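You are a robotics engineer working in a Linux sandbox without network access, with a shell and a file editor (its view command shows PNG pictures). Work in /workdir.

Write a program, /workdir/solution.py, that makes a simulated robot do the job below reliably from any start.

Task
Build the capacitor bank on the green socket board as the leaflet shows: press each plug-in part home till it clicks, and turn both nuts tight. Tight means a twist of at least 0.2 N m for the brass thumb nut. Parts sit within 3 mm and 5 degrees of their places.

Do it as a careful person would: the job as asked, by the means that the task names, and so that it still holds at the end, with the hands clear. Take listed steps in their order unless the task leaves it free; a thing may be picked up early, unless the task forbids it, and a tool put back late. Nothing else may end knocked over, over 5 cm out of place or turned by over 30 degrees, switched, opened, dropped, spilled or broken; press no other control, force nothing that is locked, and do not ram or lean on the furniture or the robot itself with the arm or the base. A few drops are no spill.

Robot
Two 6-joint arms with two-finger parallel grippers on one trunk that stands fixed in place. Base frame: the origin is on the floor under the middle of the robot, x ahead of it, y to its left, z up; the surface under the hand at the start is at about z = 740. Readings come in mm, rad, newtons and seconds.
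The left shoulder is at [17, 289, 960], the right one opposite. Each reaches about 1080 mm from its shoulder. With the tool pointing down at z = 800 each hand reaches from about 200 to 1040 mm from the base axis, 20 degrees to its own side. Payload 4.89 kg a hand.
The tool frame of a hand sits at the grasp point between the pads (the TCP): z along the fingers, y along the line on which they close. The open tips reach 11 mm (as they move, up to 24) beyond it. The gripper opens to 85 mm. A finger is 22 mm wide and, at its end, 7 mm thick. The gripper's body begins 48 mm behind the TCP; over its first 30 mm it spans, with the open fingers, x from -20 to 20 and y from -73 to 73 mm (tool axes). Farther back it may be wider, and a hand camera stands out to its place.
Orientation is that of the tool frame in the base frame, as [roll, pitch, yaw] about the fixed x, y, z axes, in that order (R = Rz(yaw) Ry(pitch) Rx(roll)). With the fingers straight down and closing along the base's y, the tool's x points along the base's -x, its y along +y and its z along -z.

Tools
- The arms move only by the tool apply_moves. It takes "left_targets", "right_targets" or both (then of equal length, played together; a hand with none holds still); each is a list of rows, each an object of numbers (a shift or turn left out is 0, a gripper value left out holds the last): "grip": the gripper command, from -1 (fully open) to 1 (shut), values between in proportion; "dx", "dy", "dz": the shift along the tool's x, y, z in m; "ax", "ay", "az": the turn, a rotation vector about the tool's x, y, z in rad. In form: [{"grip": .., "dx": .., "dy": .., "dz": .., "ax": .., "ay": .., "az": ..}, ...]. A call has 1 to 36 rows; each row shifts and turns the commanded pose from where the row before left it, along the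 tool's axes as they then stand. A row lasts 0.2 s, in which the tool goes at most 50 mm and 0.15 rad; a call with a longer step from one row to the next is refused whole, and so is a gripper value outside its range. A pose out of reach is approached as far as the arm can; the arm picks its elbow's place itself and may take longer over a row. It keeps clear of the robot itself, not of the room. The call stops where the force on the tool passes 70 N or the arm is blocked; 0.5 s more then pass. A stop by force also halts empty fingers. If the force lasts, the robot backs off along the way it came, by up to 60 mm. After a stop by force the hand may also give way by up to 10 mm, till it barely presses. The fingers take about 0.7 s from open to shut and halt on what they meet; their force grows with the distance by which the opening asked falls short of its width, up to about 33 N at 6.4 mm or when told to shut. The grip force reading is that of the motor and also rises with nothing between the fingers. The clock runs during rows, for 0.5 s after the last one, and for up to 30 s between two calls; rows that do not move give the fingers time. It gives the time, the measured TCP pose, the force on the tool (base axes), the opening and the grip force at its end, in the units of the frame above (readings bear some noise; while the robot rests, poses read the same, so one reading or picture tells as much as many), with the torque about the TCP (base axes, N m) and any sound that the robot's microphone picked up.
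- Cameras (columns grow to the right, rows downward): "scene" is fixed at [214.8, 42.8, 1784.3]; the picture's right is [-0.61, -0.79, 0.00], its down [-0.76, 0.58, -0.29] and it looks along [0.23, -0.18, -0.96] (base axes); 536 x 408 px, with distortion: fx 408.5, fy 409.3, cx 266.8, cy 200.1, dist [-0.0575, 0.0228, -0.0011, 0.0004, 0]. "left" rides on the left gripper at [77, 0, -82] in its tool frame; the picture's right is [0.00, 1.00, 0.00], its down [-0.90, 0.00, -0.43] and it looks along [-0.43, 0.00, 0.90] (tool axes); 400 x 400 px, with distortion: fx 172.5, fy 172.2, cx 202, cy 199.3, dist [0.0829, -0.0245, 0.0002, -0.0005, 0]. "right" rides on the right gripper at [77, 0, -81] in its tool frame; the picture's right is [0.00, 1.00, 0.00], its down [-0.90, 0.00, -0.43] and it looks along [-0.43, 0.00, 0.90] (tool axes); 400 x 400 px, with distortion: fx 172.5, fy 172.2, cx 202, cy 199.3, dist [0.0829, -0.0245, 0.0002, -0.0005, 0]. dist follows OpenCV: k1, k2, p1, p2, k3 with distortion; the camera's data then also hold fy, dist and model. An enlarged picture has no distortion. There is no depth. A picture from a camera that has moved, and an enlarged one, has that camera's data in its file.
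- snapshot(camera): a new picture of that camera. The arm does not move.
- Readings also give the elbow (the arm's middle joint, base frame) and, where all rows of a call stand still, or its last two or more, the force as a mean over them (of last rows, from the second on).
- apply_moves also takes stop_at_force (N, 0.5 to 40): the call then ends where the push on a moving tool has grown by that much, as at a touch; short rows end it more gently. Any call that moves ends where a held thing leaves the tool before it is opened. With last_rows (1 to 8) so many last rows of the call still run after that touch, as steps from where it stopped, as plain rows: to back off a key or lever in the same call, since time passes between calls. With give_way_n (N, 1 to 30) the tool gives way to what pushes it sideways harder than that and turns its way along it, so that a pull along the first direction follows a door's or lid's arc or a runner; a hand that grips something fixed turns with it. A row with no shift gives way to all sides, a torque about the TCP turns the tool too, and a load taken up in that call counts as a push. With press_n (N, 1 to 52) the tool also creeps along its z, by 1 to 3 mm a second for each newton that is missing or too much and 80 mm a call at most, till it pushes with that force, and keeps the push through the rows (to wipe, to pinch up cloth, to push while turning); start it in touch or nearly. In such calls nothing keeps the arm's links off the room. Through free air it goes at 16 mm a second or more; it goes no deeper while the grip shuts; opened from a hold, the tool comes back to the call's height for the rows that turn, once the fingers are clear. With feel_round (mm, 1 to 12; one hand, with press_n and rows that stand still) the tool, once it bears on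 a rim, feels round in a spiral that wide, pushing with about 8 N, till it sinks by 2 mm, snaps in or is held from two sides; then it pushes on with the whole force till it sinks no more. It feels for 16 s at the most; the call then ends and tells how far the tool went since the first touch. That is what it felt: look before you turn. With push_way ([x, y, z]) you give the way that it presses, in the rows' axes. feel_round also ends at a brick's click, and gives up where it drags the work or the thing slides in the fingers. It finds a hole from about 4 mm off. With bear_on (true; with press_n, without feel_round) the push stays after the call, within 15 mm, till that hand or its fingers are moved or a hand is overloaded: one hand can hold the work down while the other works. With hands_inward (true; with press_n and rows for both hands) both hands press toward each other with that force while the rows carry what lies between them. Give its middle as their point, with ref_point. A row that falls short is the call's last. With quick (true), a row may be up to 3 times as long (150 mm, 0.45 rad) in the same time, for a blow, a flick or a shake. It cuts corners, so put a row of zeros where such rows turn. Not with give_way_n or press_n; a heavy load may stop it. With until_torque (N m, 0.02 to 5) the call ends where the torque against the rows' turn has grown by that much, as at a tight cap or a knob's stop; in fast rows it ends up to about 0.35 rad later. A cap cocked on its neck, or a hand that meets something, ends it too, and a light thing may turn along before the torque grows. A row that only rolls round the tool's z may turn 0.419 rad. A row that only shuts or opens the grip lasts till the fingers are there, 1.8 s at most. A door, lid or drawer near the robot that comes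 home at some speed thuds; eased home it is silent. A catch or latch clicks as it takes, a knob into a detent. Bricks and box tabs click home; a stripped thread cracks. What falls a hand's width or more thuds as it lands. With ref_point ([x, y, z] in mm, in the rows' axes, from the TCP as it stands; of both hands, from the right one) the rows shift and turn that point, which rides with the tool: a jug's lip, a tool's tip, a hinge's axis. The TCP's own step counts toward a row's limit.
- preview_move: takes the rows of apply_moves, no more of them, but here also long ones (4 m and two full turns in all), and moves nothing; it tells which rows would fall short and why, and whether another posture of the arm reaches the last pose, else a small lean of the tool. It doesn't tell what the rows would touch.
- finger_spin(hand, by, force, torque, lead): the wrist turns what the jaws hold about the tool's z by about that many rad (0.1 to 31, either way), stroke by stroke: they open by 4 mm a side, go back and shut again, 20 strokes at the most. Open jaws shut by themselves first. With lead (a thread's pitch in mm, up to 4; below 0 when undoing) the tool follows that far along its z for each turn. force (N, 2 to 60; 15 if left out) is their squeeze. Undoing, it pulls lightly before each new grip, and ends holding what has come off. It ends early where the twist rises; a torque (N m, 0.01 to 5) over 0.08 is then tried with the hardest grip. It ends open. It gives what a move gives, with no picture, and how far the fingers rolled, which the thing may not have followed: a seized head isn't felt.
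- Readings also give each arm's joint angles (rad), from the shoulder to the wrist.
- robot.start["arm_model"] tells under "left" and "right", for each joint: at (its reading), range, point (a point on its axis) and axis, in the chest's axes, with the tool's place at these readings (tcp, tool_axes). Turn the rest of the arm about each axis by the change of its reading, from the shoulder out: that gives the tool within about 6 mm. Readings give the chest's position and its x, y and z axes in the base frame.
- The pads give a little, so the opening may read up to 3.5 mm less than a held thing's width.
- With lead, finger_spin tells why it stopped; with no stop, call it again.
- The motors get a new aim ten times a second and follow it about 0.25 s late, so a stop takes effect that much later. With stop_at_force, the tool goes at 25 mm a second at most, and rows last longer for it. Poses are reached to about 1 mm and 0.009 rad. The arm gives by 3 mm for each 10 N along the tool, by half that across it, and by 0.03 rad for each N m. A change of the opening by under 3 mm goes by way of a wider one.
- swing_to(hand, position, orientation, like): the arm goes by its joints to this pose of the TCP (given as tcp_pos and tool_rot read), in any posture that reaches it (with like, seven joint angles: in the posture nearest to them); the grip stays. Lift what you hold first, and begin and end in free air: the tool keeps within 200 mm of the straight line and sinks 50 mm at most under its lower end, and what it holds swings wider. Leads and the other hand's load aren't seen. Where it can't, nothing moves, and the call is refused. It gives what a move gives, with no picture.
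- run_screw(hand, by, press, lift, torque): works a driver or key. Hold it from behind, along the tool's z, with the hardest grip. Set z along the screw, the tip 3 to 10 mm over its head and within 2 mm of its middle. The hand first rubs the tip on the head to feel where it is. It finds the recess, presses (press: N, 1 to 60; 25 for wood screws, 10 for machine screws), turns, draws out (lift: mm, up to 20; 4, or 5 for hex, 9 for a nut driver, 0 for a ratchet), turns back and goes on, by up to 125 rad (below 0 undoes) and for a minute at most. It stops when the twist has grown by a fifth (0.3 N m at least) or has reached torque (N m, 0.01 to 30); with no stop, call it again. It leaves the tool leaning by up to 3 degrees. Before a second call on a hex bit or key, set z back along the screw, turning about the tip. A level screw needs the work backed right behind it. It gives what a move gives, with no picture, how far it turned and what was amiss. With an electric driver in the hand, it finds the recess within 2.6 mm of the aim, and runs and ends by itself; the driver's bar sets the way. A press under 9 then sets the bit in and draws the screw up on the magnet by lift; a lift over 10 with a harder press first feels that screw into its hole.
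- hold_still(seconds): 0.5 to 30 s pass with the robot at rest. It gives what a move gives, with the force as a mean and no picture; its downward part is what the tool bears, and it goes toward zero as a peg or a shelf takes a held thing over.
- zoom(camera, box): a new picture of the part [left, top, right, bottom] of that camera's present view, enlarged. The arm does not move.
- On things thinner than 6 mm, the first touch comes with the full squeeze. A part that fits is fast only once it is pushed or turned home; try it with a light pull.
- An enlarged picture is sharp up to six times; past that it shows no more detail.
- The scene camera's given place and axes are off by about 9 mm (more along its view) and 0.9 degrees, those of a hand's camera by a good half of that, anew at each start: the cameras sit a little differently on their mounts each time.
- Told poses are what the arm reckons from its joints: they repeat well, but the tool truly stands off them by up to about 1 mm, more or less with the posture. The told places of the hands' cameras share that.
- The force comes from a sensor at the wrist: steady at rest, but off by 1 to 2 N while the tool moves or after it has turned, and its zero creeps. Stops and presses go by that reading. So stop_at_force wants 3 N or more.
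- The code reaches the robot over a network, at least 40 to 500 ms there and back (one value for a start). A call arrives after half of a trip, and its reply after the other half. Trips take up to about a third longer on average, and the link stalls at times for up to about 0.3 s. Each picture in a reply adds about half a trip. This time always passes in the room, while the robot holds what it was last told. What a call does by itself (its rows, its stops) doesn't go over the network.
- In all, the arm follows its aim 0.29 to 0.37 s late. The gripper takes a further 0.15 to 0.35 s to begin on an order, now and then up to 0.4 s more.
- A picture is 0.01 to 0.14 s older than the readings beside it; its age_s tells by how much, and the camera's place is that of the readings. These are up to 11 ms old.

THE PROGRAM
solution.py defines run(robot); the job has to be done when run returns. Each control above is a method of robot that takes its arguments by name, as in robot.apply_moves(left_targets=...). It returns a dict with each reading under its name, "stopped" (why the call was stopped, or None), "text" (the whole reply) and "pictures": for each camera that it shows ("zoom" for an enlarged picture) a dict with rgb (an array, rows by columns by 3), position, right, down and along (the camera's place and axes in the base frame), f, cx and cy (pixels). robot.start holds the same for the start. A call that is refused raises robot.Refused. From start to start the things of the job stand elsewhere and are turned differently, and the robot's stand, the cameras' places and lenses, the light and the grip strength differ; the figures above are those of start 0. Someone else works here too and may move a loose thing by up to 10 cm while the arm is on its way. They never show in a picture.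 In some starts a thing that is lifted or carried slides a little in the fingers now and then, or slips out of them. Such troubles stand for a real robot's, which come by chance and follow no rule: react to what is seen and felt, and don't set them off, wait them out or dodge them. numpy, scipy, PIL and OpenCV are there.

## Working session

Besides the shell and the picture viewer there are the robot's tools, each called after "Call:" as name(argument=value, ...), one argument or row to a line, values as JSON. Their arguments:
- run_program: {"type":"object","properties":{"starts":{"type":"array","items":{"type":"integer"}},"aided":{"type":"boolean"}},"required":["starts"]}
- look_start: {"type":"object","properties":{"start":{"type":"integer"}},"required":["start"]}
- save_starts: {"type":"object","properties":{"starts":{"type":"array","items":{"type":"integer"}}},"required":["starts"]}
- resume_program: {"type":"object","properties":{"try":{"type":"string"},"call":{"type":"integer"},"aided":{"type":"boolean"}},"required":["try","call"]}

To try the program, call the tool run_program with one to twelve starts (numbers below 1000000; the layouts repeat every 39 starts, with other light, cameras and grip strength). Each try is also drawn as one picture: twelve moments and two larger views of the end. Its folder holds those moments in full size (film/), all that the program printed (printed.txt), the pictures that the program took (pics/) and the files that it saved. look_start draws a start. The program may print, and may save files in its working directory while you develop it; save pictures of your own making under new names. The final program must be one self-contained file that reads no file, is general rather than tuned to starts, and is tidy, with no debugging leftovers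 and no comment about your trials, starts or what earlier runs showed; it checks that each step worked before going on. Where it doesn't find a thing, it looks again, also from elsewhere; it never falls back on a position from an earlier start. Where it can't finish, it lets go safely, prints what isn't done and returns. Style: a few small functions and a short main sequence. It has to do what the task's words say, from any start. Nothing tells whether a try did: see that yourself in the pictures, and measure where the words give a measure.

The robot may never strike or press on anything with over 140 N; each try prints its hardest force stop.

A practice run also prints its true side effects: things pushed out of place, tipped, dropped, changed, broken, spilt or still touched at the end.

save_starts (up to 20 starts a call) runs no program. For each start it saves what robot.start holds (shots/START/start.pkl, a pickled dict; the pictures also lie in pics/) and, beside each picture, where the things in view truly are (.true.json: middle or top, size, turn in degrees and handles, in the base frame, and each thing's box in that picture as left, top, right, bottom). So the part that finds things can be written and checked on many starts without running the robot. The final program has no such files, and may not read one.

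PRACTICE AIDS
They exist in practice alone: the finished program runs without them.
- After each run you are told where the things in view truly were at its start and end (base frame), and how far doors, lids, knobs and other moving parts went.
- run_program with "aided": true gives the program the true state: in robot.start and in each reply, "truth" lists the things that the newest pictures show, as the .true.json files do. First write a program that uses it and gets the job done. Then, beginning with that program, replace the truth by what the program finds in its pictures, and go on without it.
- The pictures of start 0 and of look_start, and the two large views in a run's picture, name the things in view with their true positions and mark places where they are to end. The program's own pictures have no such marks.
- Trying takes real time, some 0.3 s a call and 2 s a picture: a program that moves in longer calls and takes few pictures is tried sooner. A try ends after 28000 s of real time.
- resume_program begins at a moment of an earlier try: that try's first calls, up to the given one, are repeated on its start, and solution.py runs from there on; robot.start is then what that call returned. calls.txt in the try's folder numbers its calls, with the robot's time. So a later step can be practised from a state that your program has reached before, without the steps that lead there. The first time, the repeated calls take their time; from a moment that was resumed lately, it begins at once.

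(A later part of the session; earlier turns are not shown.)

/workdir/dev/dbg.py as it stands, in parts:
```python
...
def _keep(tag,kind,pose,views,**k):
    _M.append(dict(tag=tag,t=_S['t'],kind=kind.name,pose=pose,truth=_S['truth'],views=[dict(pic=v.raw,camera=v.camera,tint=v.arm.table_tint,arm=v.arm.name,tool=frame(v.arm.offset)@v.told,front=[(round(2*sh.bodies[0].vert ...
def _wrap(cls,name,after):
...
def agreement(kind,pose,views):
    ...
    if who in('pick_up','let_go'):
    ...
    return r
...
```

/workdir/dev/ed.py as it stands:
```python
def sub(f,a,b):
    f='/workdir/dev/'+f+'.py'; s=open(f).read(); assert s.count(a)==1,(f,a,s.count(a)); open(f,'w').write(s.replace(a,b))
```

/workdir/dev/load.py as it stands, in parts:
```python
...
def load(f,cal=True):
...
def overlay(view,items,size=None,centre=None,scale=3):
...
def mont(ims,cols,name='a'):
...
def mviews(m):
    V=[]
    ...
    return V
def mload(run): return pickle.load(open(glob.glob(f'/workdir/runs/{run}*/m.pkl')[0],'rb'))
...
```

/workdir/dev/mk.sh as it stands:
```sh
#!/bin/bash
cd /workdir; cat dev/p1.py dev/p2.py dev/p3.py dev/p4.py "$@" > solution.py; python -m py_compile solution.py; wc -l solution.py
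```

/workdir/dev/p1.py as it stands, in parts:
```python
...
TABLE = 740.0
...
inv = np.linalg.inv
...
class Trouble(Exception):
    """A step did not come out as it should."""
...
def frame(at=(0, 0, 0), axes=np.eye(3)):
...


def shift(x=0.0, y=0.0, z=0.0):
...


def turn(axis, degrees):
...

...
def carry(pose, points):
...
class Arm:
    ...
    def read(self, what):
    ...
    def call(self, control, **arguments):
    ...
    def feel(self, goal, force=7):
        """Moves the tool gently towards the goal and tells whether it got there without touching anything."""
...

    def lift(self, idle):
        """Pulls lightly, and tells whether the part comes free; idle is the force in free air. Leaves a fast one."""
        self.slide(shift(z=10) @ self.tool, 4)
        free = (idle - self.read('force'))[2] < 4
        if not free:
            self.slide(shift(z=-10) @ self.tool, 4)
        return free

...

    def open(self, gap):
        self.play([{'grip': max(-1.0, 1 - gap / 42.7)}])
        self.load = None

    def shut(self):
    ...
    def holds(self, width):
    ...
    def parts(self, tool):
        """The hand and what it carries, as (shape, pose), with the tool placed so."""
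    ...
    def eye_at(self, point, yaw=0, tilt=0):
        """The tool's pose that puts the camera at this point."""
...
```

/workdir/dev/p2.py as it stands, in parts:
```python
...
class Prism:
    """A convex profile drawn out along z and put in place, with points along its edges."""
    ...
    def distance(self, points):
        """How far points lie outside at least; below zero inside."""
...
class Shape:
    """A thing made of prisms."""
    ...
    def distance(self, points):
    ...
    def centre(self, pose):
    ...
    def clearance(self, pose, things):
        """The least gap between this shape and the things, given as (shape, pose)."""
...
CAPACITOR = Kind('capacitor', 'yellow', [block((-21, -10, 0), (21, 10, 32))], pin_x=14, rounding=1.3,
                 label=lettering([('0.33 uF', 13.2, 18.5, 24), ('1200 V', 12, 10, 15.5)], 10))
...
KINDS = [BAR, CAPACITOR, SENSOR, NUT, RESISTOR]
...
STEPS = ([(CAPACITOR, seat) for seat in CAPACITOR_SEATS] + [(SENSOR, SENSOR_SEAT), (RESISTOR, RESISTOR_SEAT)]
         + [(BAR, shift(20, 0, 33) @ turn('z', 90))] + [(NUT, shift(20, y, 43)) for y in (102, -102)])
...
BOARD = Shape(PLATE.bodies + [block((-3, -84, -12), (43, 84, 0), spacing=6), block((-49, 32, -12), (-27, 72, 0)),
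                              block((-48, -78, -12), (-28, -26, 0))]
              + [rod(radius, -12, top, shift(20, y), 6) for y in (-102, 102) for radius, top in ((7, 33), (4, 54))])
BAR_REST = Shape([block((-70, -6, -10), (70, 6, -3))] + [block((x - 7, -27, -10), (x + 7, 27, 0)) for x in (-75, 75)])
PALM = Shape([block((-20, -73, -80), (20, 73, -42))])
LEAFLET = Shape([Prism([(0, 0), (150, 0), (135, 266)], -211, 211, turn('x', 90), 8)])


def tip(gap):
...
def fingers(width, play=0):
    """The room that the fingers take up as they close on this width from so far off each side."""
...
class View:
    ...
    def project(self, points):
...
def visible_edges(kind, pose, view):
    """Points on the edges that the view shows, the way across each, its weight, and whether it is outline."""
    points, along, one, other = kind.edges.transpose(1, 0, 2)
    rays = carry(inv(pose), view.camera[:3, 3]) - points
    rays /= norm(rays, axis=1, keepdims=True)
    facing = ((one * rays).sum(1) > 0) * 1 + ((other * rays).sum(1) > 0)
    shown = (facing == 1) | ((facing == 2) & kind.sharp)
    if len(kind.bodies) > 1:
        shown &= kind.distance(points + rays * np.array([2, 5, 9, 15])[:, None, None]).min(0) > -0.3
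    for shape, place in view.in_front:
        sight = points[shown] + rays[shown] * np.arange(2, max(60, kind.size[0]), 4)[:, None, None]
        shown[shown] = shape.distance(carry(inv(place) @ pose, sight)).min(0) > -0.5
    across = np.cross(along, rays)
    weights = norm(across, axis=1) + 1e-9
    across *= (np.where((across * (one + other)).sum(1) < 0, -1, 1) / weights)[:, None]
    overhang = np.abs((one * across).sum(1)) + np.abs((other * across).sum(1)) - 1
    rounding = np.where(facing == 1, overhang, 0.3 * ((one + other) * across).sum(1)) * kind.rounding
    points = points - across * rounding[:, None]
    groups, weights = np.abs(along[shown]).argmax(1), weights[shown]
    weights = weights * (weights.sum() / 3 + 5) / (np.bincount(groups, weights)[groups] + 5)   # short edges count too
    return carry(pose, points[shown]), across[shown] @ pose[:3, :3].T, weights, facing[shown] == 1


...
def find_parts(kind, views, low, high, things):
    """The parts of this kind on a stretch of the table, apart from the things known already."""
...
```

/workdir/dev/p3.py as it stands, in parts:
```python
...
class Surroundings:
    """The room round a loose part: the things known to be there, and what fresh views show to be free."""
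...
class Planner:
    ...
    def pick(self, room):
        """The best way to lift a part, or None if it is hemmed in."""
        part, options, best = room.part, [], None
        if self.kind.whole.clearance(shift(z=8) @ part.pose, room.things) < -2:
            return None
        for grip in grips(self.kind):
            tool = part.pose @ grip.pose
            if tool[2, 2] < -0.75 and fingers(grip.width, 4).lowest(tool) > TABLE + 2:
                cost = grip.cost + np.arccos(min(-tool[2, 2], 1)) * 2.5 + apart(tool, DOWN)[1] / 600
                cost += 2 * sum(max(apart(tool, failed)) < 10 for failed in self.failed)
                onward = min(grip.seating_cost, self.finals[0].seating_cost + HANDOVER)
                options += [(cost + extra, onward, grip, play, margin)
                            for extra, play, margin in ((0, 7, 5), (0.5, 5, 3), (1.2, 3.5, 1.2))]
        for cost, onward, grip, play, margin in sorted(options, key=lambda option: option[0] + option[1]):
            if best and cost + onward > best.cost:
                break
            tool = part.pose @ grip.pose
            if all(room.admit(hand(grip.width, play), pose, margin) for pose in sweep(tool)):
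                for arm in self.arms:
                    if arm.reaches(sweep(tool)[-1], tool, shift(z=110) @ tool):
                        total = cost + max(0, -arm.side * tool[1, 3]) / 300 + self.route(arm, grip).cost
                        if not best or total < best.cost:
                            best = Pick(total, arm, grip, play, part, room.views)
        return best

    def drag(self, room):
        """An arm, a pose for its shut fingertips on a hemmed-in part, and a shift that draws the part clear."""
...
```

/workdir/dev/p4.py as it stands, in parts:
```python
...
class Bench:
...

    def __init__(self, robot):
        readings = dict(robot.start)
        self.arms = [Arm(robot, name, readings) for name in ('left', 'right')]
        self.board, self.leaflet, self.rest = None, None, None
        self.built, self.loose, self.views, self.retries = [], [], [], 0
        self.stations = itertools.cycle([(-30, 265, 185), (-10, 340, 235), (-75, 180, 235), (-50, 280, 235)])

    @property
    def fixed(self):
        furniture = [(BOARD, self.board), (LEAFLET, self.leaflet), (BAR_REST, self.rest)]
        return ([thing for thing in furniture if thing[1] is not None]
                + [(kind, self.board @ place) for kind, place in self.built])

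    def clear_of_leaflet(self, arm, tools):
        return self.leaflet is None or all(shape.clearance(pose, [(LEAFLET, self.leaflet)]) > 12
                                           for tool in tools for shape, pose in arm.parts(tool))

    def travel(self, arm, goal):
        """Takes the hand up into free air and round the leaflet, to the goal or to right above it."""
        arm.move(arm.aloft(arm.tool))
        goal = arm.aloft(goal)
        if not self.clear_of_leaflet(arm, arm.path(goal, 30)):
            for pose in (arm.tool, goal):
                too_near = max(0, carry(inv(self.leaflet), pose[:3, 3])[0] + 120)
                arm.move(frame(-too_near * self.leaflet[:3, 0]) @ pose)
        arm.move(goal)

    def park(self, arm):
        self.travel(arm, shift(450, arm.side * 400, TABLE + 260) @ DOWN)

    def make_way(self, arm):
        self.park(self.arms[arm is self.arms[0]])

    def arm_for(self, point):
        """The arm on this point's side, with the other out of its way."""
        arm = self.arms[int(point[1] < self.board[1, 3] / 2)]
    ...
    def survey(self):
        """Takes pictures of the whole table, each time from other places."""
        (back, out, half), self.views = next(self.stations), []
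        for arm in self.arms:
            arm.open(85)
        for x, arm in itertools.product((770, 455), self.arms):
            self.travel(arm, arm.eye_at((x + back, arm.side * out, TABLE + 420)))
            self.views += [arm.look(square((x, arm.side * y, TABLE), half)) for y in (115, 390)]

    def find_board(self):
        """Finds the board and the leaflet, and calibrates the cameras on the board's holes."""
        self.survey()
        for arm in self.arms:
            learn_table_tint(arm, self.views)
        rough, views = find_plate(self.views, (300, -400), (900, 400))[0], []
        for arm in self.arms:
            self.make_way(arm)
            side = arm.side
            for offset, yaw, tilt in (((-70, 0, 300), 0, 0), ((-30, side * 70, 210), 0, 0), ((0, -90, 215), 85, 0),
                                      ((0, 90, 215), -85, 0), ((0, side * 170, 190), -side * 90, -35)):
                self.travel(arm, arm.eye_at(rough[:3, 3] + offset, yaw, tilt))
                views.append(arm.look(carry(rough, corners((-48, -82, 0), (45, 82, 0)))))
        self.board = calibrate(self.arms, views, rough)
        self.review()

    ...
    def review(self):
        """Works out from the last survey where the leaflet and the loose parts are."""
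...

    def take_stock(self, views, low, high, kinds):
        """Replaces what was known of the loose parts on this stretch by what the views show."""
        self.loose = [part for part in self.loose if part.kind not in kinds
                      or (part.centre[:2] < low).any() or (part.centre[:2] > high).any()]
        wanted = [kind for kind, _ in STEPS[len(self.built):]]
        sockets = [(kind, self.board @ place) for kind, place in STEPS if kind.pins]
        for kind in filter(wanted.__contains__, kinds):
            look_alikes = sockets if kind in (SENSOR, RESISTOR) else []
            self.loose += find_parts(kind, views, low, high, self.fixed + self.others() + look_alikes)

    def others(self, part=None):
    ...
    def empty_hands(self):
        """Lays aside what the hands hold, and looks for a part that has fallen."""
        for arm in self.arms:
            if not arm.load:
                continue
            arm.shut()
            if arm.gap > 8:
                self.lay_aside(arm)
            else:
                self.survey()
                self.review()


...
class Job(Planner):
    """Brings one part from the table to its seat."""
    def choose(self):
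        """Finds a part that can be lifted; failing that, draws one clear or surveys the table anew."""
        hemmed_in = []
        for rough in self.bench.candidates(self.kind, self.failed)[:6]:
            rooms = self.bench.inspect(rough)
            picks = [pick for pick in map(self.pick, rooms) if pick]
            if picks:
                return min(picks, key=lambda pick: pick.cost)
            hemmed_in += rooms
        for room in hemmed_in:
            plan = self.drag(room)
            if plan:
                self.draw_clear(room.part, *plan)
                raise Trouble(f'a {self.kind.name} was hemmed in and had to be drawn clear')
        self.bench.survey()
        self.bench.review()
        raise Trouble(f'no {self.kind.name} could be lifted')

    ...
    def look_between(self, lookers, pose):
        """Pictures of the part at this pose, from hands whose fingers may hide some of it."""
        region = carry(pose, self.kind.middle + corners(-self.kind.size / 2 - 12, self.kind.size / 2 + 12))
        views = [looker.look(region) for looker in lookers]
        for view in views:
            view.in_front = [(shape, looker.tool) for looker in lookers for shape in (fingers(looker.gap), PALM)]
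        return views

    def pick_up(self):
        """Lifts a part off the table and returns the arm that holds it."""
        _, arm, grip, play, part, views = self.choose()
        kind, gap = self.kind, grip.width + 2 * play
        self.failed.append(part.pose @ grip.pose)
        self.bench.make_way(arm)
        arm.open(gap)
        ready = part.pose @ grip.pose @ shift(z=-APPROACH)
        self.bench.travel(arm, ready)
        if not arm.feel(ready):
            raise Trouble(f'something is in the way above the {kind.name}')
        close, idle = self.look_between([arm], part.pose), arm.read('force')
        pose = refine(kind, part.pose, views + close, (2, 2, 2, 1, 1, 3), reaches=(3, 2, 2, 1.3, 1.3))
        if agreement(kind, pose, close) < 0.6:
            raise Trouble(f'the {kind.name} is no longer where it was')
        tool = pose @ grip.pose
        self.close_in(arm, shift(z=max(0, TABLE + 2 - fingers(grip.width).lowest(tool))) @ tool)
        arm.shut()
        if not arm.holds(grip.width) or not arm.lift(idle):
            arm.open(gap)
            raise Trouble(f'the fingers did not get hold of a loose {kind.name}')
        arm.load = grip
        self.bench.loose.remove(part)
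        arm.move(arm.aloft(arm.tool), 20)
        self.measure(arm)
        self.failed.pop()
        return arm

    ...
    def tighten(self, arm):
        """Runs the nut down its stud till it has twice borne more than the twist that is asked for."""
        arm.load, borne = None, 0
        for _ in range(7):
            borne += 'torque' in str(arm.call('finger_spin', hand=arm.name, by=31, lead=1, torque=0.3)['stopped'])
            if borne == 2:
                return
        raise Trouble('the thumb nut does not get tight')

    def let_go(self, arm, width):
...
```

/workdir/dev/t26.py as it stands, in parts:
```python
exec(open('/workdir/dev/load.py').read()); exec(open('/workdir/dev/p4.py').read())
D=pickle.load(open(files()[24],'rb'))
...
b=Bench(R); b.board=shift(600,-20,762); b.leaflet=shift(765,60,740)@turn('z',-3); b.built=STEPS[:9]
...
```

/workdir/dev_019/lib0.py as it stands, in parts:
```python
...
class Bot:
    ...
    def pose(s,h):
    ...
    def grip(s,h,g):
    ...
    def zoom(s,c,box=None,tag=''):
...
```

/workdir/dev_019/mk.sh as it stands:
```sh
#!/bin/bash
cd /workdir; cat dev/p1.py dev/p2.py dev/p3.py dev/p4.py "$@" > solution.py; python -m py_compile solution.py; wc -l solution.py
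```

```bash
cd /workdir; sed 's/, (\[599.0, -20.0\], -90.0)//; s/None None//' runs/023_start16/printed.txt | cut -c1-230 | head -48
```

```text
spin t 818  z 837.6 yaw 1.05 F [-0.4, -1.1, 0.9] M [0.11, -0.14, 0.06] gap 38.5 0.1 ['fingers rolled: 17.802'] [([619.0, 82.0, 818.0], 46.0)]
spin t 883  z 835.8 yaw 1.05 F [-0.1, -0.8, 0.5] M [0.07, -0.1, 0.05] gap 38.5 0.1 ['fingers rolled: 15.708'] [([618.0, 82.0, 815.0], -134.0)]
spin t 920 the twist at the wrist rose to the torque asked for None z 835.5 yaw -2.07 F [0.2, 0.8, 0.4] M [-0.06, 0.1, -0.03] gap 38.5 0.0 ['fingers rolled: 3.944'] [([618.0, 82.0, 814.0], -13.0)]
t: 919.8
left_tcp_pos: [450.1, 400.0, 1000.5]
left_tool_rot: [3.141, -0.003, -3.142]
left_force: [5.1, -3.5, 0.6]
left_mean force: [5.09, -3.49, 0.65]
left_moment: [0.41, 0.68, 0.04]
left_grip_width: 24.8
left_gripper_force: 0.1
left_joint angles: [-0.298, -0.243, 0.0, 2.15, 1.904, 1.573, -0.298]
left_elbow: [-36.1, 383.0, 1373.2]
right_tcp_pos: [618.1, 82.2, 835.5]
right_tool_rot: [-3.127, 0.016, -2.067]
right_force: [0.2, 0.8, 0.4]
right_mean force: [0.02, 0.55, 0.45]
right_moment: [-0.06, 0.1, -0.03]
right_grip_width: 38.5
right_gripper_force: 0.0
right_joint angles: [0.555, 0.759, 0.0, 1.325, 2.105, 1.576, -0.52]
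right_elbow: [305.0, -260.0, 1267.9]
chest position: [0.1, -0.1, 959.7]
chest axes: [[1.0, 0.0, 0.0], [0.0, 1.0, 0.0], [0.0, 0.0, 1.0]]
fingers rolled: 3.944
strokes: 4
stopped: the twist at the wrist rose to the torque asked for
open t 921  z 835.5 yaw -2.07 F [0.1, 0.5, 0.3] M [-0.04, 0.07, -0.03] gap 38.5 0.1 [] [([618.0, 82.0, 814.0], -13.0)]
shut t 923  z 835.5 yaw -2.07 F [-0.6, 0.7, 0.7] M [-0.05, 0.04, -0.03] gap 25.2 23.9 [] [([618.0, 82.0, 814.0], -13.0)]
 az t 925  z 835.5 yaw -2.21 F [-0.7, 1.2, 0.4] M [-0.14, 0.04, 0.11] gap 25.2 23.0 [] [([618.0, 82.0, 814.0], -21.0)]
 az t 927  z 835.5 yaw -2.36 F [-0.7, -0.7, 0.6] M [0.0, -0.08, 0.21] gap 25.2 24.0 [] [([618.0, 82.0, 814.0], -27.0)]
 az t 929  z 835.4 yaw -2.52 F [-0.5, 1.2, 0.1] M [-0.09, -0.02, 0.15] gap 26.0 23.8 [] [([618.0, 82.0, 814.0], -27.0)]
 az t 931  z 835.4 yaw -2.66 F [-0.1, 0.3, 1.0] M [-0.01, 0.01, 0.06] gap 26.0 23.9 [] [([618.0, 82.0, 814.0], -27.0)]
 az t 933  z 835.4 yaw -2.81 F [-0.2, -0.2, 1.4] M [0.08, 0.03, 0.06] gap 25.2 23.7 [] [([618.0, 82.0, 814.0], -28.0)]
 az t 936  z 835.3 yaw -2.96 F [-0.5, 0.2, 0.6] M [0.01, -0.08, 0.18] gap 25.5 23.5 [] [([618.0, 82.0, 814.0], -28.0)]
open t 938  z 835.3 yaw -2.97 F [0.0, 0.4, 0.5] M [-0.03, 0.02, 0.0] gap 38.8 0.1 [] [([618.0, 82.0, 814.0], -28.0)]
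open t 940  z 835.4 yaw -2.07 F [-0.3, 0.8, 0.5] M [-0.07, 0.01, -0.05] gap 38.8 0.1 [] [([618.0, 82.0, 814.0], -28.0)]
shut t 942  z 835.4 yaw -2.07 F [-2.3, 2.2, 0.2] M [-0.2, -0.08, -0.04] gap 26.0 23.8 [] [([618.0, 82.0, 814.0], -28.0)]
 az t 944  z 835.4 yaw -2.21 F [-0.6, 0.7, 0.9] M [-0.07, 0.02, -0.02] gap 25.5 23.9 [] [([618.0, 82.0, 814.0], -28.0)]
 az t 946  z 835.4 yaw -2.36 F [-0.6, 0.9, 0.3] M [0.06, 0.06, 0.22] gap 25.2 24.2 [] [([618.0, 82.0, 814.0], -28.0)]
 az t 949  z 835.4 yaw -2.51 F [-0.5, 0.2, 0.7] M [-0.09, -0.05, 0.14] gap 26.0 24.2 [] [([618.0, 82.0, 814.0], -29.0)]
 az t 951  z 835.3 yaw -2.66 F [-0.5, 0.3, 0.7] M [-0.01, -0.02, 0.07] gap 26.0 23.4 [] [([618.0, 82.0, 814.0], -29.0)]
 az t 953  z 835.3 yaw -2.81 F [0.0, 0.9, 0.5] M [-0.14, -0.02, 0.0] gap 25.2 23.8 [] [([618.0, 82.0, 814.0], -29.0)]
 az t 955  z 835.3 yaw -2.96 F [-0.8, 0.9, 0.2] M [-0.08, -0.01, 0.17] gap 25.5 23.7 [] [([618.0, 82.0, 814.0], -29.0)]
open t 956  z 835.3 yaw -2.96 F [0.2, 0.8, 0.3] M [-0.09, 0.04, -0.02] gap 38.8 0.1 [] [([618.0, 82.0, 814.0], -29.0)]
open t 959  z 835.4 yaw -2.06 F [0.0, 0.3, 0.6] M [0.02, 0.07, -0.02] gap 38.8 0.0 [] [([618.0, 82.0, 814.0], -29.0)]
shut t 961  z 835.5 yaw -2.06 F [-1.5, 0.9, 1.0] M [-0.04, 0.02, 0.02] gap 26.0 24.3 [] [([618.0, 82.0, 814.0], -29.0)]
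 az t 963  z 835.4 yaw -2.21 F [-1.1, 1.2, 1.3] M [-0.11, 0.02, 0.03] gap 25.5 24.3 [] [([618.0, 82.0, 814.0], -29.0)]
```

```bash
cd /workdir; cat > solution.py <<'EOF'
import numpy as np
def run(robot):
    H='right'
    def nut():
        r=robot.zoom(camera=H,box=[100,150,300,350]); tr=r['truth']; tr=tr['things'] if isinstance(tr,dict) else tr
        return [(t['centre'][2],t['yaw']) for t in tr if 'nut' in t['name'] and t['centre'][2]>790]
    def show(tag,r): print(tag,'t %.0f'%r['t'],str(r['stopped'])[:45],'z',r[H+'_tcp_pos'][2],'yaw %.2f'%r[H+'_tool_rot'][2],'M',r[H+'_moment'][2],'gap',r[H+'_grip_width'],nut())
    def mv(rows,**k): return robot.apply_moves(**{H+'_targets':rows},**k)
    def stroke(tq,step=0.04,n=25):
        a=mv([{'grip':1.0}]); r=mv([{'az':step}]*n,until_torque=tq); show('until %.2f (%.2f)'%(tq,a[H+'_moment'][2]),r)
        d=(a[H+'_tool_rot'][2]-r[H+'_tool_rot'][2])%(2*np.pi)
        mv([{'grip':0.1}]); mv([{'az':-d/3}]*3)
    for i in range(2):
        r=robot.finger_spin(hand=H,by=31,lead=1,torque=0.08); show('spin',r)
    for tq in (0.06,0.1,0.15,0.2,0.2,0.2,0.2,0.22,0.22,0.22,0.24,0.24,0.24,0.27,0.27,0.3,0.3,0.3,0.22,0.22,0.22): stroke(tq)
    for tq in (0.3,0.3,0.25,0.25,0.23,0.23):
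        show('spin %.2f'%tq,robot.finger_spin(hand=H,by=3,lead=0.1,torque=tq))
EOF
```

```text
(no output)
```

Call:
resume_program(
  try="022_start16",
  call=410,
  aided=true,
)

```text
start 16: the program ran to its end; ended at 1113 s after 121 calls; force stops 0; side effects: none; picture: runs/024_start16/film.png
truly, at the start (base frame, mm): red clamp bar middle [462.0, -19.0, 755.0], turned -88.0 degrees; yellow tank capacitor middle [369.0, 183.0, 750.0], turned -36.0 degrees; yellow tank capacitor middle [428.0, 151.0, 750.0], turned -160.0 degrees; yellow tank capacitor middle [352.0, -33.0, 750.0], turned 122.0 degrees; yellow tank capacitor middle [699.0, 189.0, 750.0], turned -139.0 degrees; yellow tank capacitor middle [706.0, 65.0, 750.0], turned 39.0 degrees; yellow tank capacitor middle [813.0, 278.0, 750.0], turned 122.0 degrees; blue current sensor middle [715.0, -64.0, 748.0], turned -141.0 degrees; white bleeder resistor middle [334.0, -133.0, 753.0], turned -70.0 degrees; brass thumb nut middle [378.0, -279.0, 749.0], turned -8.0 degrees; brass thumb nut middle [578.0, -248.0, 749.0], turned -144.0 degrees; antistatic pad middle [652.0, -246.0, 747.0], turned -90.0 degrees; bar rest middle [462.0, -19.0, 745.0], turned -88.0 degrees; socket board middle [600.0, -20.0, 778.0], turned -90.0 degrees; yellow patch plug middle [640.0, -431.0, 747.0], turned -90.0 degrees; yellow patch lead middle [526.0, -464.0, 743.0]
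truly, at the end (base frame, mm): red clamp bar middle [635.0, -38.0, 800.0], turned -100.0 degrees; yellow tank capacitor middle [634.0, -53.0, 775.0], turned 80.0 degrees; yellow tank capacitor middle [629.0, -81.0, 774.0], turned 80.0 degrees; yellow tank capacitor middle [643.0, 2.0, 774.0], turned -100.0 degrees; yellow tank capacitor middle [623.0, -108.0, 774.0], turned -100.0 degrees; yellow tank capacitor middle [638.0, -26.0, 774.0], turned 80.0 degrees; yellow tank capacitor middle [649.0, 29.0, 774.0], turned -100.0 degrees; blue current sensor middle [588.0, 22.0, 776.0], turned 80.0 degrees; white bleeder resistor middle [570.0, -80.0, 767.0], turned -100.0 degrees; brass thumb nut middle [654.0, 61.0, 814.0], turned 6.0 degrees; brass thumb nut middle [578.0, -248.0, 749.0], turned -144.0 degrees; socket board middle [616.0, -36.0, 778.0], turned -100.0 degrees; antistatic pad middle [652.0, -246.0, 747.0], turned -90.0 degrees; leaflet middle [865.0, 3.0, 873.0], turned -91.0 degrees; bar rest middle [462.0, -19.0, 745.0], turned -88.0 degrees; small parts carton middle [825.0, -308.0, 785.0], turned -90.0 degrees
spin t 818 None z 837.6 yaw 1.05 M 0.06 gap 38.5 [(818.0, 46.0)]
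spin t 883 None z 835.9 yaw 1.05 M 0.04 gap 38.5 [(815.0, -135.0)]
until 0.06 (0.05) t 890 None z 835.8 yaw 0.63 M 0.02 gap 25.2 [(815.0, -159.0)]
until 0.10 (0.05) t 898 None z 835.7 yaw 0.63 M 0.01 gap 25.2 [(815.0, 174.0)]
until 0.15 (-0.01) t 907 None z 835.8 yaw 0.62 M 0.03 gap 25.2 [(815.0, 143.0)]
until 0.20 (0.02) t 915 None z 835.8 yaw 0.62 M 0.05 gap 25.5 [(815.0, 117.0)]
until 0.20 (0.02) t 926 None z 836.3 yaw 0.59 M 0.1 gap 25.5 [(815.0, 82.0)]
until 0.20 (0.05) t 935 None z 835.6 yaw 0.59 M 0.12 gap 25.5 [(815.0, 51.0)]
until 0.20 (0.01) t 949 None z 835.9 yaw 0.56 M 0.09 gap 26.0 [(814.0, 19.0)]
until 0.22 (-0.09) t 961 stopped in row 21 (right hand): the held thin z 835.7 yaw 0.54 M 0.02 gap 0.0 [(815.0, 54.0)]
until 0.22 (-0.03) t 972 None z 836.0 yaw 0.51 M 0.01 gap 0.0 [(814.0, 6.0)]
until 0.22 (0.01) t 982 None z 836.3 yaw 0.48 M -0.01 gap 0.0 [(814.0, 6.0)]
until 0.24 (0.00) t 993 None z 835.9 yaw 0.46 M 0.0 gap 0.0 [(814.0, 6.0)]
until 0.24 (0.03) t 1002 None z 835.6 yaw 0.45 M -0.01 gap 0.0 [(814.0, 6.0)]
until 0.24 (-0.03) t 1011 None z 836.0 yaw 0.45 M -0.01 gap 0.0 [(814.0, 6.0)]
until 0.27 (0.02) t 1022 None z 835.8 yaw 0.42 M 0.01 gap 0.0 [(814.0, 6.0)]
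until 0.27 (-0.03) t 1031 None z 835.6 yaw 0.42 M 0.0 gap 0.0 [(814.0, 6.0)]
until 0.30 (-0.01) t 1042 None z 836.0 yaw 0.39 M 0.01 gap 0.0 [(814.0, 6.0)]
until 0.30 (0.00) t 1050 None z 836.1 yaw 0.38 M 0.04 gap 0.0 [(814.0, 6.0)]
until 0.30 (0.01) t 1061 None z 836.0 yaw 0.35 M -0.01 gap 0.0 [(814.0, 6.0)]
until 0.22 (-0.04) t 1072 None z 835.7 yaw 0.32 M 0.03 gap 0.0 [(814.0, 6.0)]
until 0.22 (0.01) t 1082 None z 835.8 yaw 0.28 M 0.02 gap 0.0 [(814.0, 6.0)]
until 0.22 (-0.03) t 1093 None z 835.3 yaw 0.25 M 0.02 gap 0.0 [(814.0, 6.0)]
spin 0.30 t 1100 the jaws are shut, and hold nothing z 835.3 yaw 0.70 M -0.02 gap 0.0 [(814.0, 6.0)]
spin 0.30 t 1102 the jaws are shut, and hold nothing z 835.3 yaw 0.70 M 0.0 gap 0.0 [(814.0, 6.0)]
spin 0.25 t 1105 the jaws are shut, and hold nothing z 835.3 yaw 0.70 M 0.02 gap 0.0 [(814.0, 6.0)]
spin 0.25 t 1108 the jaws are shut, and hold nothing z 835.3 yaw 0.70 M 0.01 gap 0.0 [(814.0, 6.0)]
spin 0.23 t 1110 the jaws are shut, and hold nothing z 835.3 yaw 0.70 M 0.0 gap 0.0 [(814.0, 6.0)]
spin 0.23 t 1113 the jaws are shut, and hold nothing z 835.3 yaw 0.70 M 0.02 gap 0.0 [(814.0, 6.0)]
```

```bash
cd /workdir; cat > solution.py <<'EOF'
import numpy as np
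def run(robot):
    H='right'
    def nut():
        r=robot.zoom(camera=H,box=[100,150,300,350]); tr=r['truth']; tr=tr['things'] if isinstance(tr,dict) else tr
        return [(t['centre'],t['yaw']) for t in tr if 'nut' in t['name'] and t['centre'][2]>790]
    def show(tag,r): print(tag,'t %.0f'%r['t'],str(r['stopped'])[:65],'z',r[H+'_tcp_pos'][2],'yaw %.2f'%r[H+'_tool_rot'][2],[l for l in r['text'].split('\n') if 'rolled' in l or 'strokes:' in l],nut())
    for i in range(4):
        r=robot.finger_spin(hand=H,by=31,lead=1,torque=0.08); show('spin',r)
        if r['stopped']: break
    for tq in (0.3,0.3,0.3,0.26,0.26,0.26,0.23,0.23,0.23,0.23,0.21,0.21,0.21,0.21):
        show('spin %.2f'%tq,robot.finger_spin(hand=H,by=4,lead=0.1,torque=tq,force=60))
EOF
```

```text
(no output)
```

Call:
resume_program(
  try="022_start16",
  call=410,
  aided=true,
)

```text
start 16: the program ran to its end; ended at 1244 s after 34 calls; force stops 0; side effects: none; picture: runs/025_start16/film.png
truly, at the start (base frame, mm): red clamp bar middle [462.0, -19.0, 755.0], turned -88.0 degrees; yellow tank capacitor middle [369.0, 183.0, 750.0], turned -36.0 degrees; yellow tank capacitor middle [428.0, 151.0, 750.0], turned -160.0 degrees; yellow tank capacitor middle [352.0, -33.0, 750.0], turned 122.0 degrees; yellow tank capacitor middle [699.0, 189.0, 750.0], turned -139.0 degrees; yellow tank capacitor middle [706.0, 65.0, 750.0], turned 39.0 degrees; yellow tank capacitor middle [813.0, 278.0, 750.0], turned 122.0 degrees; blue current sensor middle [715.0, -64.0, 748.0], turned -141.0 degrees; white bleeder resistor middle [334.0, -133.0, 753.0], turned -70.0 degrees; brass thumb nut middle [378.0, -279.0, 749.0], turned -8.0 degrees; brass thumb nut middle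 [578.0, -248.0, 749.0], turned -144.0 degrees; antistatic pad middle [652.0, -246.0, 747.0], turned -90.0 degrees; bar rest middle [462.0, -19.0, 745.0], turned -88.0 degrees; socket board middle [600.0, -20.0, 778.0], turned -90.0 degrees; yellow patch plug middle [640.0, -431.0, 747.0], turned -90.0 degrees; yellow patch lead middle [526.0, -464.0, 743.0]
truly, at the end (base frame, mm): red clamp bar middle [618.0, -20.0, 800.0], turned -89.0 degrees; yellow tank capacitor middle [619.0, -33.0, 775.0], turned 91.0 degrees; yellow tank capacitor middle [619.0, -61.0, 774.0], turned 91.0 degrees; yellow tank capacitor middle [618.0, 22.0, 774.0], turned -89.0 degrees; yellow tank capacitor middle [619.0, -89.0, 774.0], turned -89.0 degrees; yellow tank capacitor middle [618.0, -6.0, 774.0], turned 91.0 degrees; yellow tank capacitor middle [618.0, 50.0, 774.0], turned -89.0 degrees; blue current sensor middle [560.0, 32.0, 776.0], turned 91.0 degrees; white bleeder resistor middle [561.0, -72.0, 767.0], turned -89.0 degrees; brass thumb nut middle [617.0, 82.0, 814.0], turned -35.0 degrees; socket board middle [599.0, -20.0, 778.0], turned -89.0 degrees; antistatic pad middle [641.0, 190.0, 747.0], turned -93.0 degrees; antistatic pad middle [545.0, 208.0, 747.0], turned -90.0 degrees; bar rest middle [462.0, -19.0, 745.0], turned -88.0 degrees; leaflet middle [865.0, 3.0, 873.0], turned -91.0 degrees; antistatic pad middle [652.0, -246.0, 747.0], turned -90.0 degrees
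spin t 818 None z 837.6 yaw 1.05 ['fingers rolled: 17.802', 'strokes: 7'] [([619.0, 82.0, 818.0], 46.0)]
spin t 882 None z 835.3 yaw 1.05 ['fingers rolled: 15.708', 'strokes: 6'] [([618.0, 82.0, 815.0], -135.0)]
spin t 919 the twist at the wrist rose to the torque asked for z 835.2 yaw -2.07 ['fingers rolled: 3.944', 'strokes: 4'] [([618.0, 82.0, 814.0], -13.0)]
spin 0.30 t 941 None z 835.1 yaw -2.90 ['fingers rolled: 3.997', 'strokes: 3'] [([618.0, 82.0, 814.0], -29.0)]
spin 0.30 t 964 None z 835.0 yaw 2.56 ['fingers rolled: 3.997', 'strokes: 3'] [([618.0, 82.0, 814.0], -30.0)]
spin 0.30 t 987 None z 835.1 yaw 1.72 ['fingers rolled: 3.997', 'strokes: 3'] [([618.0, 82.0, 814.0], -30.0)]
spin 0.26 t 1022 None z 835.2 yaw 1.79 ['fingers rolled: 3.997', 'strokes: 4'] [([618.0, 82.0, 814.0], -31.0)]
spin 0.26 t 1036 the twist at the wrist rose to the torque asked for z 835.2 yaw 1.75 ['fingers rolled: 0.0', 'strokes: 2'] [([618.0, 82.0, 814.0], -31.0)]
spin 0.26 t 1070 None z 835.4 yaw -2.23 ['fingers rolled: 3.997', 'strokes: 3'] [([618.0, 82.0, 814.0], -32.0)]
spin 0.23 t 1085 the twist at the wrist rose to the torque asked for z 835.3 yaw -2.45 ['fingers rolled: 0.14', 'strokes: 2'] [([618.0, 82.0, 814.0], -32.0)]
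spin 0.23 t 1108 None z 835.3 yaw 3.01 ['fingers rolled: 3.997', 'strokes: 3'] [([618.0, 82.0, 814.0], -33.0)]
spin 0.23 t 1122 the twist at the wrist rose to the torque asked for z 835.4 yaw 2.78 ['fingers rolled: 0.14', 'strokes: 2'] [([618.0, 82.0, 814.0], -33.0)]
spin 0.23 t 1156 None z 835.2 yaw 1.53 ['fingers rolled: 3.997', 'strokes: 5'] [([618.0, 82.0, 814.0], -34.0)]
spin 0.21 t 1182 the twist at the wrist rose to the torque asked for z 835.4 yaw -1.92 ['fingers rolled: 0.279', 'strokes: 2'] [([618.0, 82.0, 814.0], -34.0)]
spin 0.21 t 1196 the twist at the wrist rose to the torque asked for z 835.4 yaw -1.94 ['fingers rolled: 0.0', 'strokes: 2'] [([617.0, 82.0, 814.0], -34.0)]
spin 0.21 t 1210 the twist at the wrist rose to the torque asked for z 835.4 yaw -1.96 ['fingers rolled: 0.0', 'strokes: 2'] [([617.0, 82.0, 814.0], -34.0)]
spin 0.21 t 1243 the twist at the wrist rose to the torque asked for z 835.5 yaw -1.94 ['fingers rolled: 3.543', 'strokes: 4'] [([617.0, 82.0, 814.0], -35.0)]
```

```bash
cd /workdir; cat > /tmp/t.py <<'EOF'
exec(open('/workdir/dev/load.py').read())
M=mload('022_start11')
S=[m for m in M if m['tag']=='survey'][0]; leaf=S['leaflet']; board=S['pose']
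I=[m for m in M if m['tag']=='inspect' and m['t']>380 and abs(m['pose'][0,3]-832)<25 and abs(m['pose'][1,3]-287)<30]
ims=[]
for m in I[:6]:
    for occ in (0,1):
        V=mviews(m); things=[(BOARD,board),(LEAFLET,leaf)]
        if occ:
            for v in V: v.in_front=[(LEAFLET,leaf)]
        P=find_parts(CAPACITOR,V,np.array([790,255]),np.array([900,360]),things)
        print(m['t'],occ,[(p.centre,round(p.score,2),p.pose[2,:3],CAPACITOR.whole.centre(p.pose)) for p in P])
        if occ and len(ims)<6: ims+=[overlay(v,[(CAPACITOR,p.pose) for p in P]+[],size=130,centre=np.array([835,287,750]),scale=4) for v in V]
        if occ and len(ims)<=2:
            for v,im in zip(V,ims): print(v.project(carry(leaf,[(0,211,0),(40,211,79)])))
mont(ims,3)
EOF
python /tmp/t.py
```

```text
386.9 0 [(array([835.25, 283.39, 751.63]), np.float64(0.69), array([0., 1., 0.]), array([834.95, 287.38, 751.63]))]
386.9 1 [(array([835.24, 283.68, 750.72]), np.float64(0.91), array([0., 1., 0.]), array([834.95, 287.67, 750.72]))]
[[241.37 178.78]
 [184.65 182.92]]
[[191.19 188.14]
 [132.47 293.84]]
467.0 0 [(array([835.41, 283.79, 751.74]), np.float64(0.7), array([0., 1., 0.]), array([835.09, 287.78, 751.74]))]
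467.0 1 [(array([835.4 , 284.12, 750.66]), np.float64(0.9), array([0., 1., 0.]), array([835.11, 288.11, 750.66]))]
519.2 0 [(array([833.89, 287.32, 760.9 ]), np.float64(0.76), array([-0.,  0., -1.]), array([833.89, 287.32, 764.9 ]))]
519.2 1 [(array([835.04, 283.88, 751.21]), np.float64(0.89), array([-0.,  1.,  0.]), array([834.76, 287.87, 751.21]))]
570.4 0 [(array([835.3 , 284.01, 750.48]), np.float64(0.67), array([0., 1., 0.]), array([835.03, 288.  , 750.48]))]
570.4 1 [(array([835.24, 284.01, 750.35]), np.float64(0.96), array([0., 1., 0.]), array([834.98, 288.  , 750.35]))]
620.9 0 [(array([835.36, 283.58, 751.67]), np.float64(0.72), array([0., 1., 0.]), array([835.06, 287.57, 751.67]))]
620.9 1 [(array([835.41, 283.91, 750.31]), np.float64(0.91), array([0., 1., 0.]), array([835.13, 287.9 , 750.31]))]
671.2 0 [(array([835.38, 283.63, 751.92]), np.float64(0.69), array([0., 1., 0.]), array([835.08, 287.62, 751.92]))]
671.2 1 [(array([835.4 , 283.91, 751.05]), np.float64(0.9), array([0., 1., 0.]), array([835.12, 287.9 , 751.05]))]
```

```bash
cd /workdir; cat > /tmp/t.py <<'EOF'
exec(open('/workdir/dev/load.py').read())
for run in sorted(glob.glob('/workdir/runs/022_*'))[:12]:
    M=pickle.load(open(run+'/m.pkl','rb')); S=[m for m in M if m['tag']=='survey'][0]; b=S['pose'][:3,3]*[1,1,0]+[0,0,740]
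    out={}
    for m in M:
        tr=m['truth']; tr=tr['things'] if isinstance(tr,dict) else tr
        for t in tr or []:
            if not any(k in t['name'] for k in ('capacitor','sensor','resistor','nut','bar','pad','patch','board')): out.setdefault((t['name'],tuple(t.get('size',[]))),((t['centre']-b).round().tolist(),t.get('yaw')))
    print(run[-7:],out)
EOF
python /tmp/t.py
```

```text
start11 {('leaflet', (420.0, 193.0, 265.0)): ([261.0, 39.0, 133.0], -86.0), ('small parts carton', (62.0, 44.0, 30.0)): ([225.0, -289.0, 45.0], -90.0)}
start16 {('leaflet', (420.0, 193.0, 265.0)): ([265.0, 23.0, 133.0], -91.0), ('small parts carton', (62.0, 44.0, 30.0)): ([225.0, -288.0, 45.0], -90.0)}
start19 {('leaflet', (420.0, 193.0, 265.0)): ([235.0, -7.0, 133.0], -89.0), ('small parts carton', (62.0, 44.0, 30.0)): ([225.0, -288.0, 45.0], -90.0)}
_start2 {('leaflet', (420.0, 193.0, 265.0)): ([258.0, -1.0, 133.0], -88.0), ('small parts carton', (62.0, 44.0, 30.0)): ([225.0, -288.0, 45.0], -90.0), ('wiring chart', (420.0, 190.0, 295.0)): ([297.0, -680.0, 148.0], -90.0)}
start20 {('leaflet', (420.0, 193.0, 265.0)): ([267.0, -10.0, 133.0], -94.0), ('small parts carton', (62.0, 44.0, 30.0)): ([225.0, -288.0, 45.0], -90.0)}
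start21 {('leaflet', (420.0, 193.0, 265.0)): ([262.0, 11.0, 133.0], -89.0), ('small parts carton', (62.0, 44.0, 30.0)): ([225.0, -288.0, 45.0], -90.0), ('wiring chart', (420.0, 190.0, 295.0)): ([297.0, -680.0, 148.0], -90.0)}
start22 {('leaflet', (420.0, 193.0, 265.0)): ([269.0, 23.0, 133.0], -90.0), ('small parts carton', (62.0, 44.0, 30.0)): ([225.0, -288.0, 45.0], -90.0)}
_start3 {('leaflet', (420.0, 193.0, 265.0)): ([276.0, 48.0, 133.0], -91.0), ('small parts carton', (62.0, 44.0, 30.0)): ([226.0, -288.0, 45.0], -90.0)}
_start4 {('leaflet', (420.0, 193.0, 265.0)): ([277.0, -4.0, 133.0], -90.0), ('small parts carton', (62.0, 44.0, 30.0)): ([225.0, -288.0, 45.0], -90.0)}
start53 {('leaflet', (420.0, 193.0, 265.0)): ([267.0, 26.0, 133.0], -94.0), ('small parts carton', (62.0, 44.0, 30.0)): ([225.0, -288.0, 45.0], -90.0), ('wiring chart', (420.0, 190.0, 295.0)): ([295.0, -732.0, 148.0], -89.0)}
start79 {('leaflet', (420.0, 193.0, 265.0)): ([263.0, 75.0, 133.0], -93.0), ('small parts carton', (62.0, 44.0, 30.0)): ([225.0, -288.0, 45.0], -90.0)}
_start9 {('leaflet', (420.0, 193.0, 265.0)): ([266.0, -15.0, 133.0], -89.0), ('small parts carton', (62.0, 44.0, 30.0)): ([225.0, -288.0, 45.0], -90.0)}
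```

```bash
cd /workdir; cp -r dev dev_022 2>/dev/null; rm -f dev_022/*.pkl; cat > /tmp/e.py <<'EOF'
exec(open('/workdir/dev/ed.py').read())
sub('p2',"""LEAFLET = Shape([Prism([(0, 0), (150, 0), (135, 266)], -211, 211, turn('x', 90), 8)])
""","""LEAFLET = Shape([Prism([(0, 0), (150, 0), (135, 266)], -211, 211, turn('x', 90), 8)])
CHART = Shape([Prism([(190, -22), (390, -22), (340, 280)], 455, 900, turn('x', 90), 12)])   # in the board's frame
""")
sub('p2',"""        shown[shown] = shape.distance(carry(inv(place) @ pose, sight)).min(0) > -0.5
""","""        free = shape.distance(carry(inv(place) @ pose, sight)).min(0) > -0.5
        shown[shown] = free | ~free.any()
""")
sub('p4',"""    @property
    def fixed(self):
        furniture = [(BOARD, self.board), (LEAFLET, self.leaflet), (BAR_REST, self.rest)]
        return ([thing for thing in furniture if thing[1] is not None]
                + [(kind, self.board @ place) for kind, place in self.built])

    def clear_of_leaflet(self, arm, tools):
        return self.leaflet is None or all(shape.clearance(pose, [(LEAFLET, self.leaflet)]) > 12
                                           for tool in tools for shape, pose in arm.parts(tool))

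    def travel(self, arm, goal):
        \"\"\"Takes the hand up into free air and round the leaflet, to the goal or to right above it.\"\"\"
""","""    @property
    def signs(self):
        return [] if self.leaflet is None else [(LEAFLET, self.leaflet), (CHART, self.board)]

    @property
    def fixed(self):
        return (self.signs + [(BOARD, self.board)] + [(BAR_REST, self.rest)] * (self.rest is not None)
                + [(kind, self.board @ place) for kind, place in self.built])

    def clear_of_signs(self, arm, tools):
        return all(shape.clearance(pose, self.signs) > 12 for tool in tools for shape, pose in arm.parts(tool))

    def way_out(self, part):
        \"\"\"The shift that draws a part out from under a side edge of the leaflet; none if it lies in the open.\"\"\"
        y = carry(inv(self.leaflet), part.centre)[1]
        under = abs(y) > 205 and part.kind.whole.clearance(part.pose, self.signs[:1]) < 2
        return frame(self.leaflet[:3, 1] * np.sign(y) * 22 * under)

    def travel(self, arm, goal):
        \"\"\"Takes the hand up into free air and round the signs, to the goal or to right above it.\"\"\"
""")
s=open('/workdir/dev/p4.py').read().replace('clear_of_leaflet','clear_of_signs'); open('/workdir/dev/p4.py','w').write(s)
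sub('p4',"""        for kind in filter(wanted.__contains__, kinds):
""","""        for view in views:
            view.in_front = self.signs[:1]
        for kind in filter(wanted.__contains__, kinds):
""")
sub('p4',"""            view.in_front = [(shape, looker.tool) for looker in lookers for shape in (fingers(looker.gap), PALM)]
""","""            view.in_front = self.bench.signs[:1] + [(shape, looker.tool) for looker in lookers
                                                    for shape in (fingers(looker.gap), PALM)]
""")
sub('p3',"""clearance(shift(z=8) @ part.pose, room.things) < -2:""","""clearance(shift(z=8) @ self.bench.way_out(part) @ part.pose, room.things) < -2:""")
sub('p4',"""        if agreement(kind, pose, close) < 0.6:
            raise""","""        if agreement(kind, pose, close) < 0.6:
            self.bench.look_round()
            raise""")
sub('p4',"""        arm.shut()
        if not arm.holds(grip.width) or not arm.lift(idle):
""","""        arm.shut()
        if not arm.holds(grip.width) or not arm.lift(idle, self.bench.way_out(part)):
""")
sub('p1',"""    def lift(self, idle):
        \"\"\"Pulls lightly, and tells whether the part comes free; idle is the force in free air. Leaves a fast one.\"\"\"
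""","""    def lift(self, idle, way_out=np.eye(4)):
        \"\"\"Pulls lightly, and tells whether the part comes free; idle is the force in free air. Leaves a fast one.\"\"\"
        if way_out[:3, 3].any():
            self.feel(way_out @ self.tool)
""")
sub('p4',"""    def take_stock(self,""","""    def look_round(self):
        self.survey()
        self.review()

    def take_stock(self,""")
sub('p4',"""            else:
                self.survey()
                self.review()
""","""            else:
                self.look_round()
""")
sub('p4',"""        self.bench.survey()
        self.bench.review()
""","""        self.bench.look_round()
""")
sub('p4',"""        \"\"\"Runs the nut down its stud till it has twice borne more than the twist that is asked for.\"\"\"
        arm.load, borne = None, 0
        for _ in range(7):
            borne += 'torque' in str(arm.call('finger_spin', hand=arm.name, by=31, lead=1, torque=0.3)['stopped'])
            if borne == 2:
                return
        raise Trouble('the thumb nut does not get tight')
""","""        \"\"\"Runs the nut down its stud, then twists it till it has twice borne more than the 0.2 N m asked for.\"\"\"
        arm.load, borne = None, 0
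        if not any(arm.spin(by=31, lead=1, torque=0.08) for _ in range(4)):
            raise Trouble('the thumb nut does not run down its stud')
        for torque in [0.3] * 4 + [0.25] * 3 + [0.22] * 6:   # weak fingers slip before the higher twists
            borne += arm.spin(by=4, lead=0.1, torque=torque, force=60)
            if borne == 2:
                return
        raise Trouble('the thumb nut does not get tight')
""")
sub('p1',"""    def open(self, gap):""","""    def spin(self, **how):
        \"\"\"Turns what lies between the fingers clockwise. Tells whether the twist rose to the torque given.\"\"\"
        return 'torque' in str(self.call('finger_spin', hand=self.name, **how)['stopped'])

    def open(self, gap):""")
sub('dbg',"for sh,p in v.in_front if sh is not PALM]","for sh,p in v.in_front if sh not in (PALM,LEAFLET)]")
EOF
python /tmp/e.py; dev/mk.sh dev/dbg.py; cat dev/t26.py
```

```text
1565 solution.py
exec(open('/workdir/dev/load.py').read()); exec(open('/workdir/dev/p4.py').read())
D=pickle.load(open(files()[24],'rb'))
class R: start=D['start']
b=Bench(R); b.board=shift(600,-20,762); b.leaflet=shift(765,60,740)@turn('z',-3); b.built=STEPS[:9]
def desc(g):
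    m=carry(inv(g.pose),g.kind.middle); return 'w%d lean%.0f u%.1f d%.1f a%d'%(g.width,g.lean,m[0],tip(g.width)-m[2],g.area)
t=time.time(); print(len(grips(NUT)),time.time()-t)
def show(job,room):
    t=time.time(); pk=job.pick(room)
    if pk is None: print('  none',time.time()-t); return
    arm,g=pk.arm,pk.grip; s='%s %s tilt %.0f play %s'%(arm.name[0],desc(g),np.degrees(np.arccos(-(pk.part.pose@g.pose)[2,2].clip(-1,1))),pk.play)
    for k in range(3):
        r=job.route(arm,g)
        if r.grip is None: s+=' -> aside'; break
        if r.meeting is None: s+=' -> seat'; break
        arm,g=job.other(arm),r.grip; s+=' -> '+desc(g)
    print('  ',s,'%.0fs'%(time.time()-t),flush=True)
M=pickle.load(open('/workdir/dev/nut40.pkl','rb'))
for t in (1304,1449,1456,1467,1592,1644,1688,1922,1972,2016,2064,2130):
    m=min([m for m in M if m['tag']=='inspect'],key=lambda m:abs(m['t']-t)); tr=mtruth(m); V=mviews(m); c=NUT.centre(m['pose'])
    P=find_parts(NUT,V,c[:2]-40,c[:2]+40,b.fixed)
    print(t,tr and tr.get('tilt'),[(round(float(p.score),2),round(np.degrees(np.arccos(p.pose[2,2].clip(-1,1)))),(p.centre-tr['centre']).round(1) if tr else None) for p in P])
    if P and P[0].sure: show(Job(b,NUT,STEPS[9][1]),Surroundings(P[0],b.fixed,V))
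```

```bash
cd /workdir; cat > /tmp/e.py <<'EOF'
exec(open('/workdir/dev/ed.py').read())
sub('p4',"""        for arm in self.arms:
            arm.open(85)
        for x, arm in itertools.product((770, 455), self.arms):
            self.travel(arm, arm.eye_at((x + back, arm.side * out, TABLE + 420)))
""","""        for x, arm in itertools.product((770, 455), self.arms):
            self.travel(arm, arm.eye_at((x + back, arm.side * out, TABLE + 420)))
            arm.open(85)
""")
EOF
python /tmp/e.py; dev/mk.sh dev/dbg.py; cat > dev/t33.py <<'EOF'
exec(open('/workdir/dev/t26.py').read().split("M=pickle.load")[0])
M=mload('022_start11')
S=[m for m in M if m['tag']=='survey'][0]; b.leaflet=S['leaflet']; b.board=S['pose']; b.built=STEPS[:5]
I=[m for m in M if m['tag']=='inspect' and m['t']>380 and abs(m['pose'][0,3]-832)<25 and abs(m['pose'][1,3]-287)<30]
for m in I[:4]:
    V=mviews(m); b.loose=[]; b.take_stock(V,np.array([755,207]),np.array([915,367]),KINDS[1:])
    print([(p.kind.name,p.centre,round(p.score,2)) for p in b.loose])
    p=[p for p in b.loose if p.centre[0]>820][0]; print(b.way_out(p)[:3,3])
    job=Job(b,CAPACITOR,STEPS[5][1]); room=Surroundings(p,b.fixed+b.others(p),V); show(job,room); print(job.drag(room))
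EOF
python dev/t33.py
```

```text
1564 solution.py
1896 0.4252746105194092
[('capacitor', array([783.  , 237.6 , 748.74]), np.float64(0.92)), ('capacitor', array([835.25, 283.72, 750.45]), np.float64(0.91))]
[-1.42 21.95  0.  ]
   l w42 lean105 u-8.0 d-3.0 a112 tilt 15 play 3.5 -> w42 lean0 u0.0 d-6.0 a144 -> seat 1s
None
[('capacitor', array([835.4 , 284.13, 750.66]), np.float64(0.9))]
[-1.42 21.95  0.  ]
   l w42 lean120 u8.0 d-3.0 a136 tilt 30 play 5 -> w42 lean0 u0.0 d-6.0 a144 -> seat 1s
None
[('capacitor', array([835.03, 283.86, 751.24]), np.float64(0.89))]
[-1.42 21.95  0.  ]
   l w42 lean120 u8.0 d-3.0 a136 tilt 30 play 5 -> w42 lean0 u0.0 d-6.0 a144 -> seat 0s
None
[('capacitor', array([835.23, 284.02, 750.42]), np.float64(0.96))]
[-1.42 21.95  0.  ]
   l w42 lean120 u8.0 d-3.0 a136 tilt 30 play 5 -> w42 lean0 u0.0 d-6.0 a144 -> seat 0s
None
```

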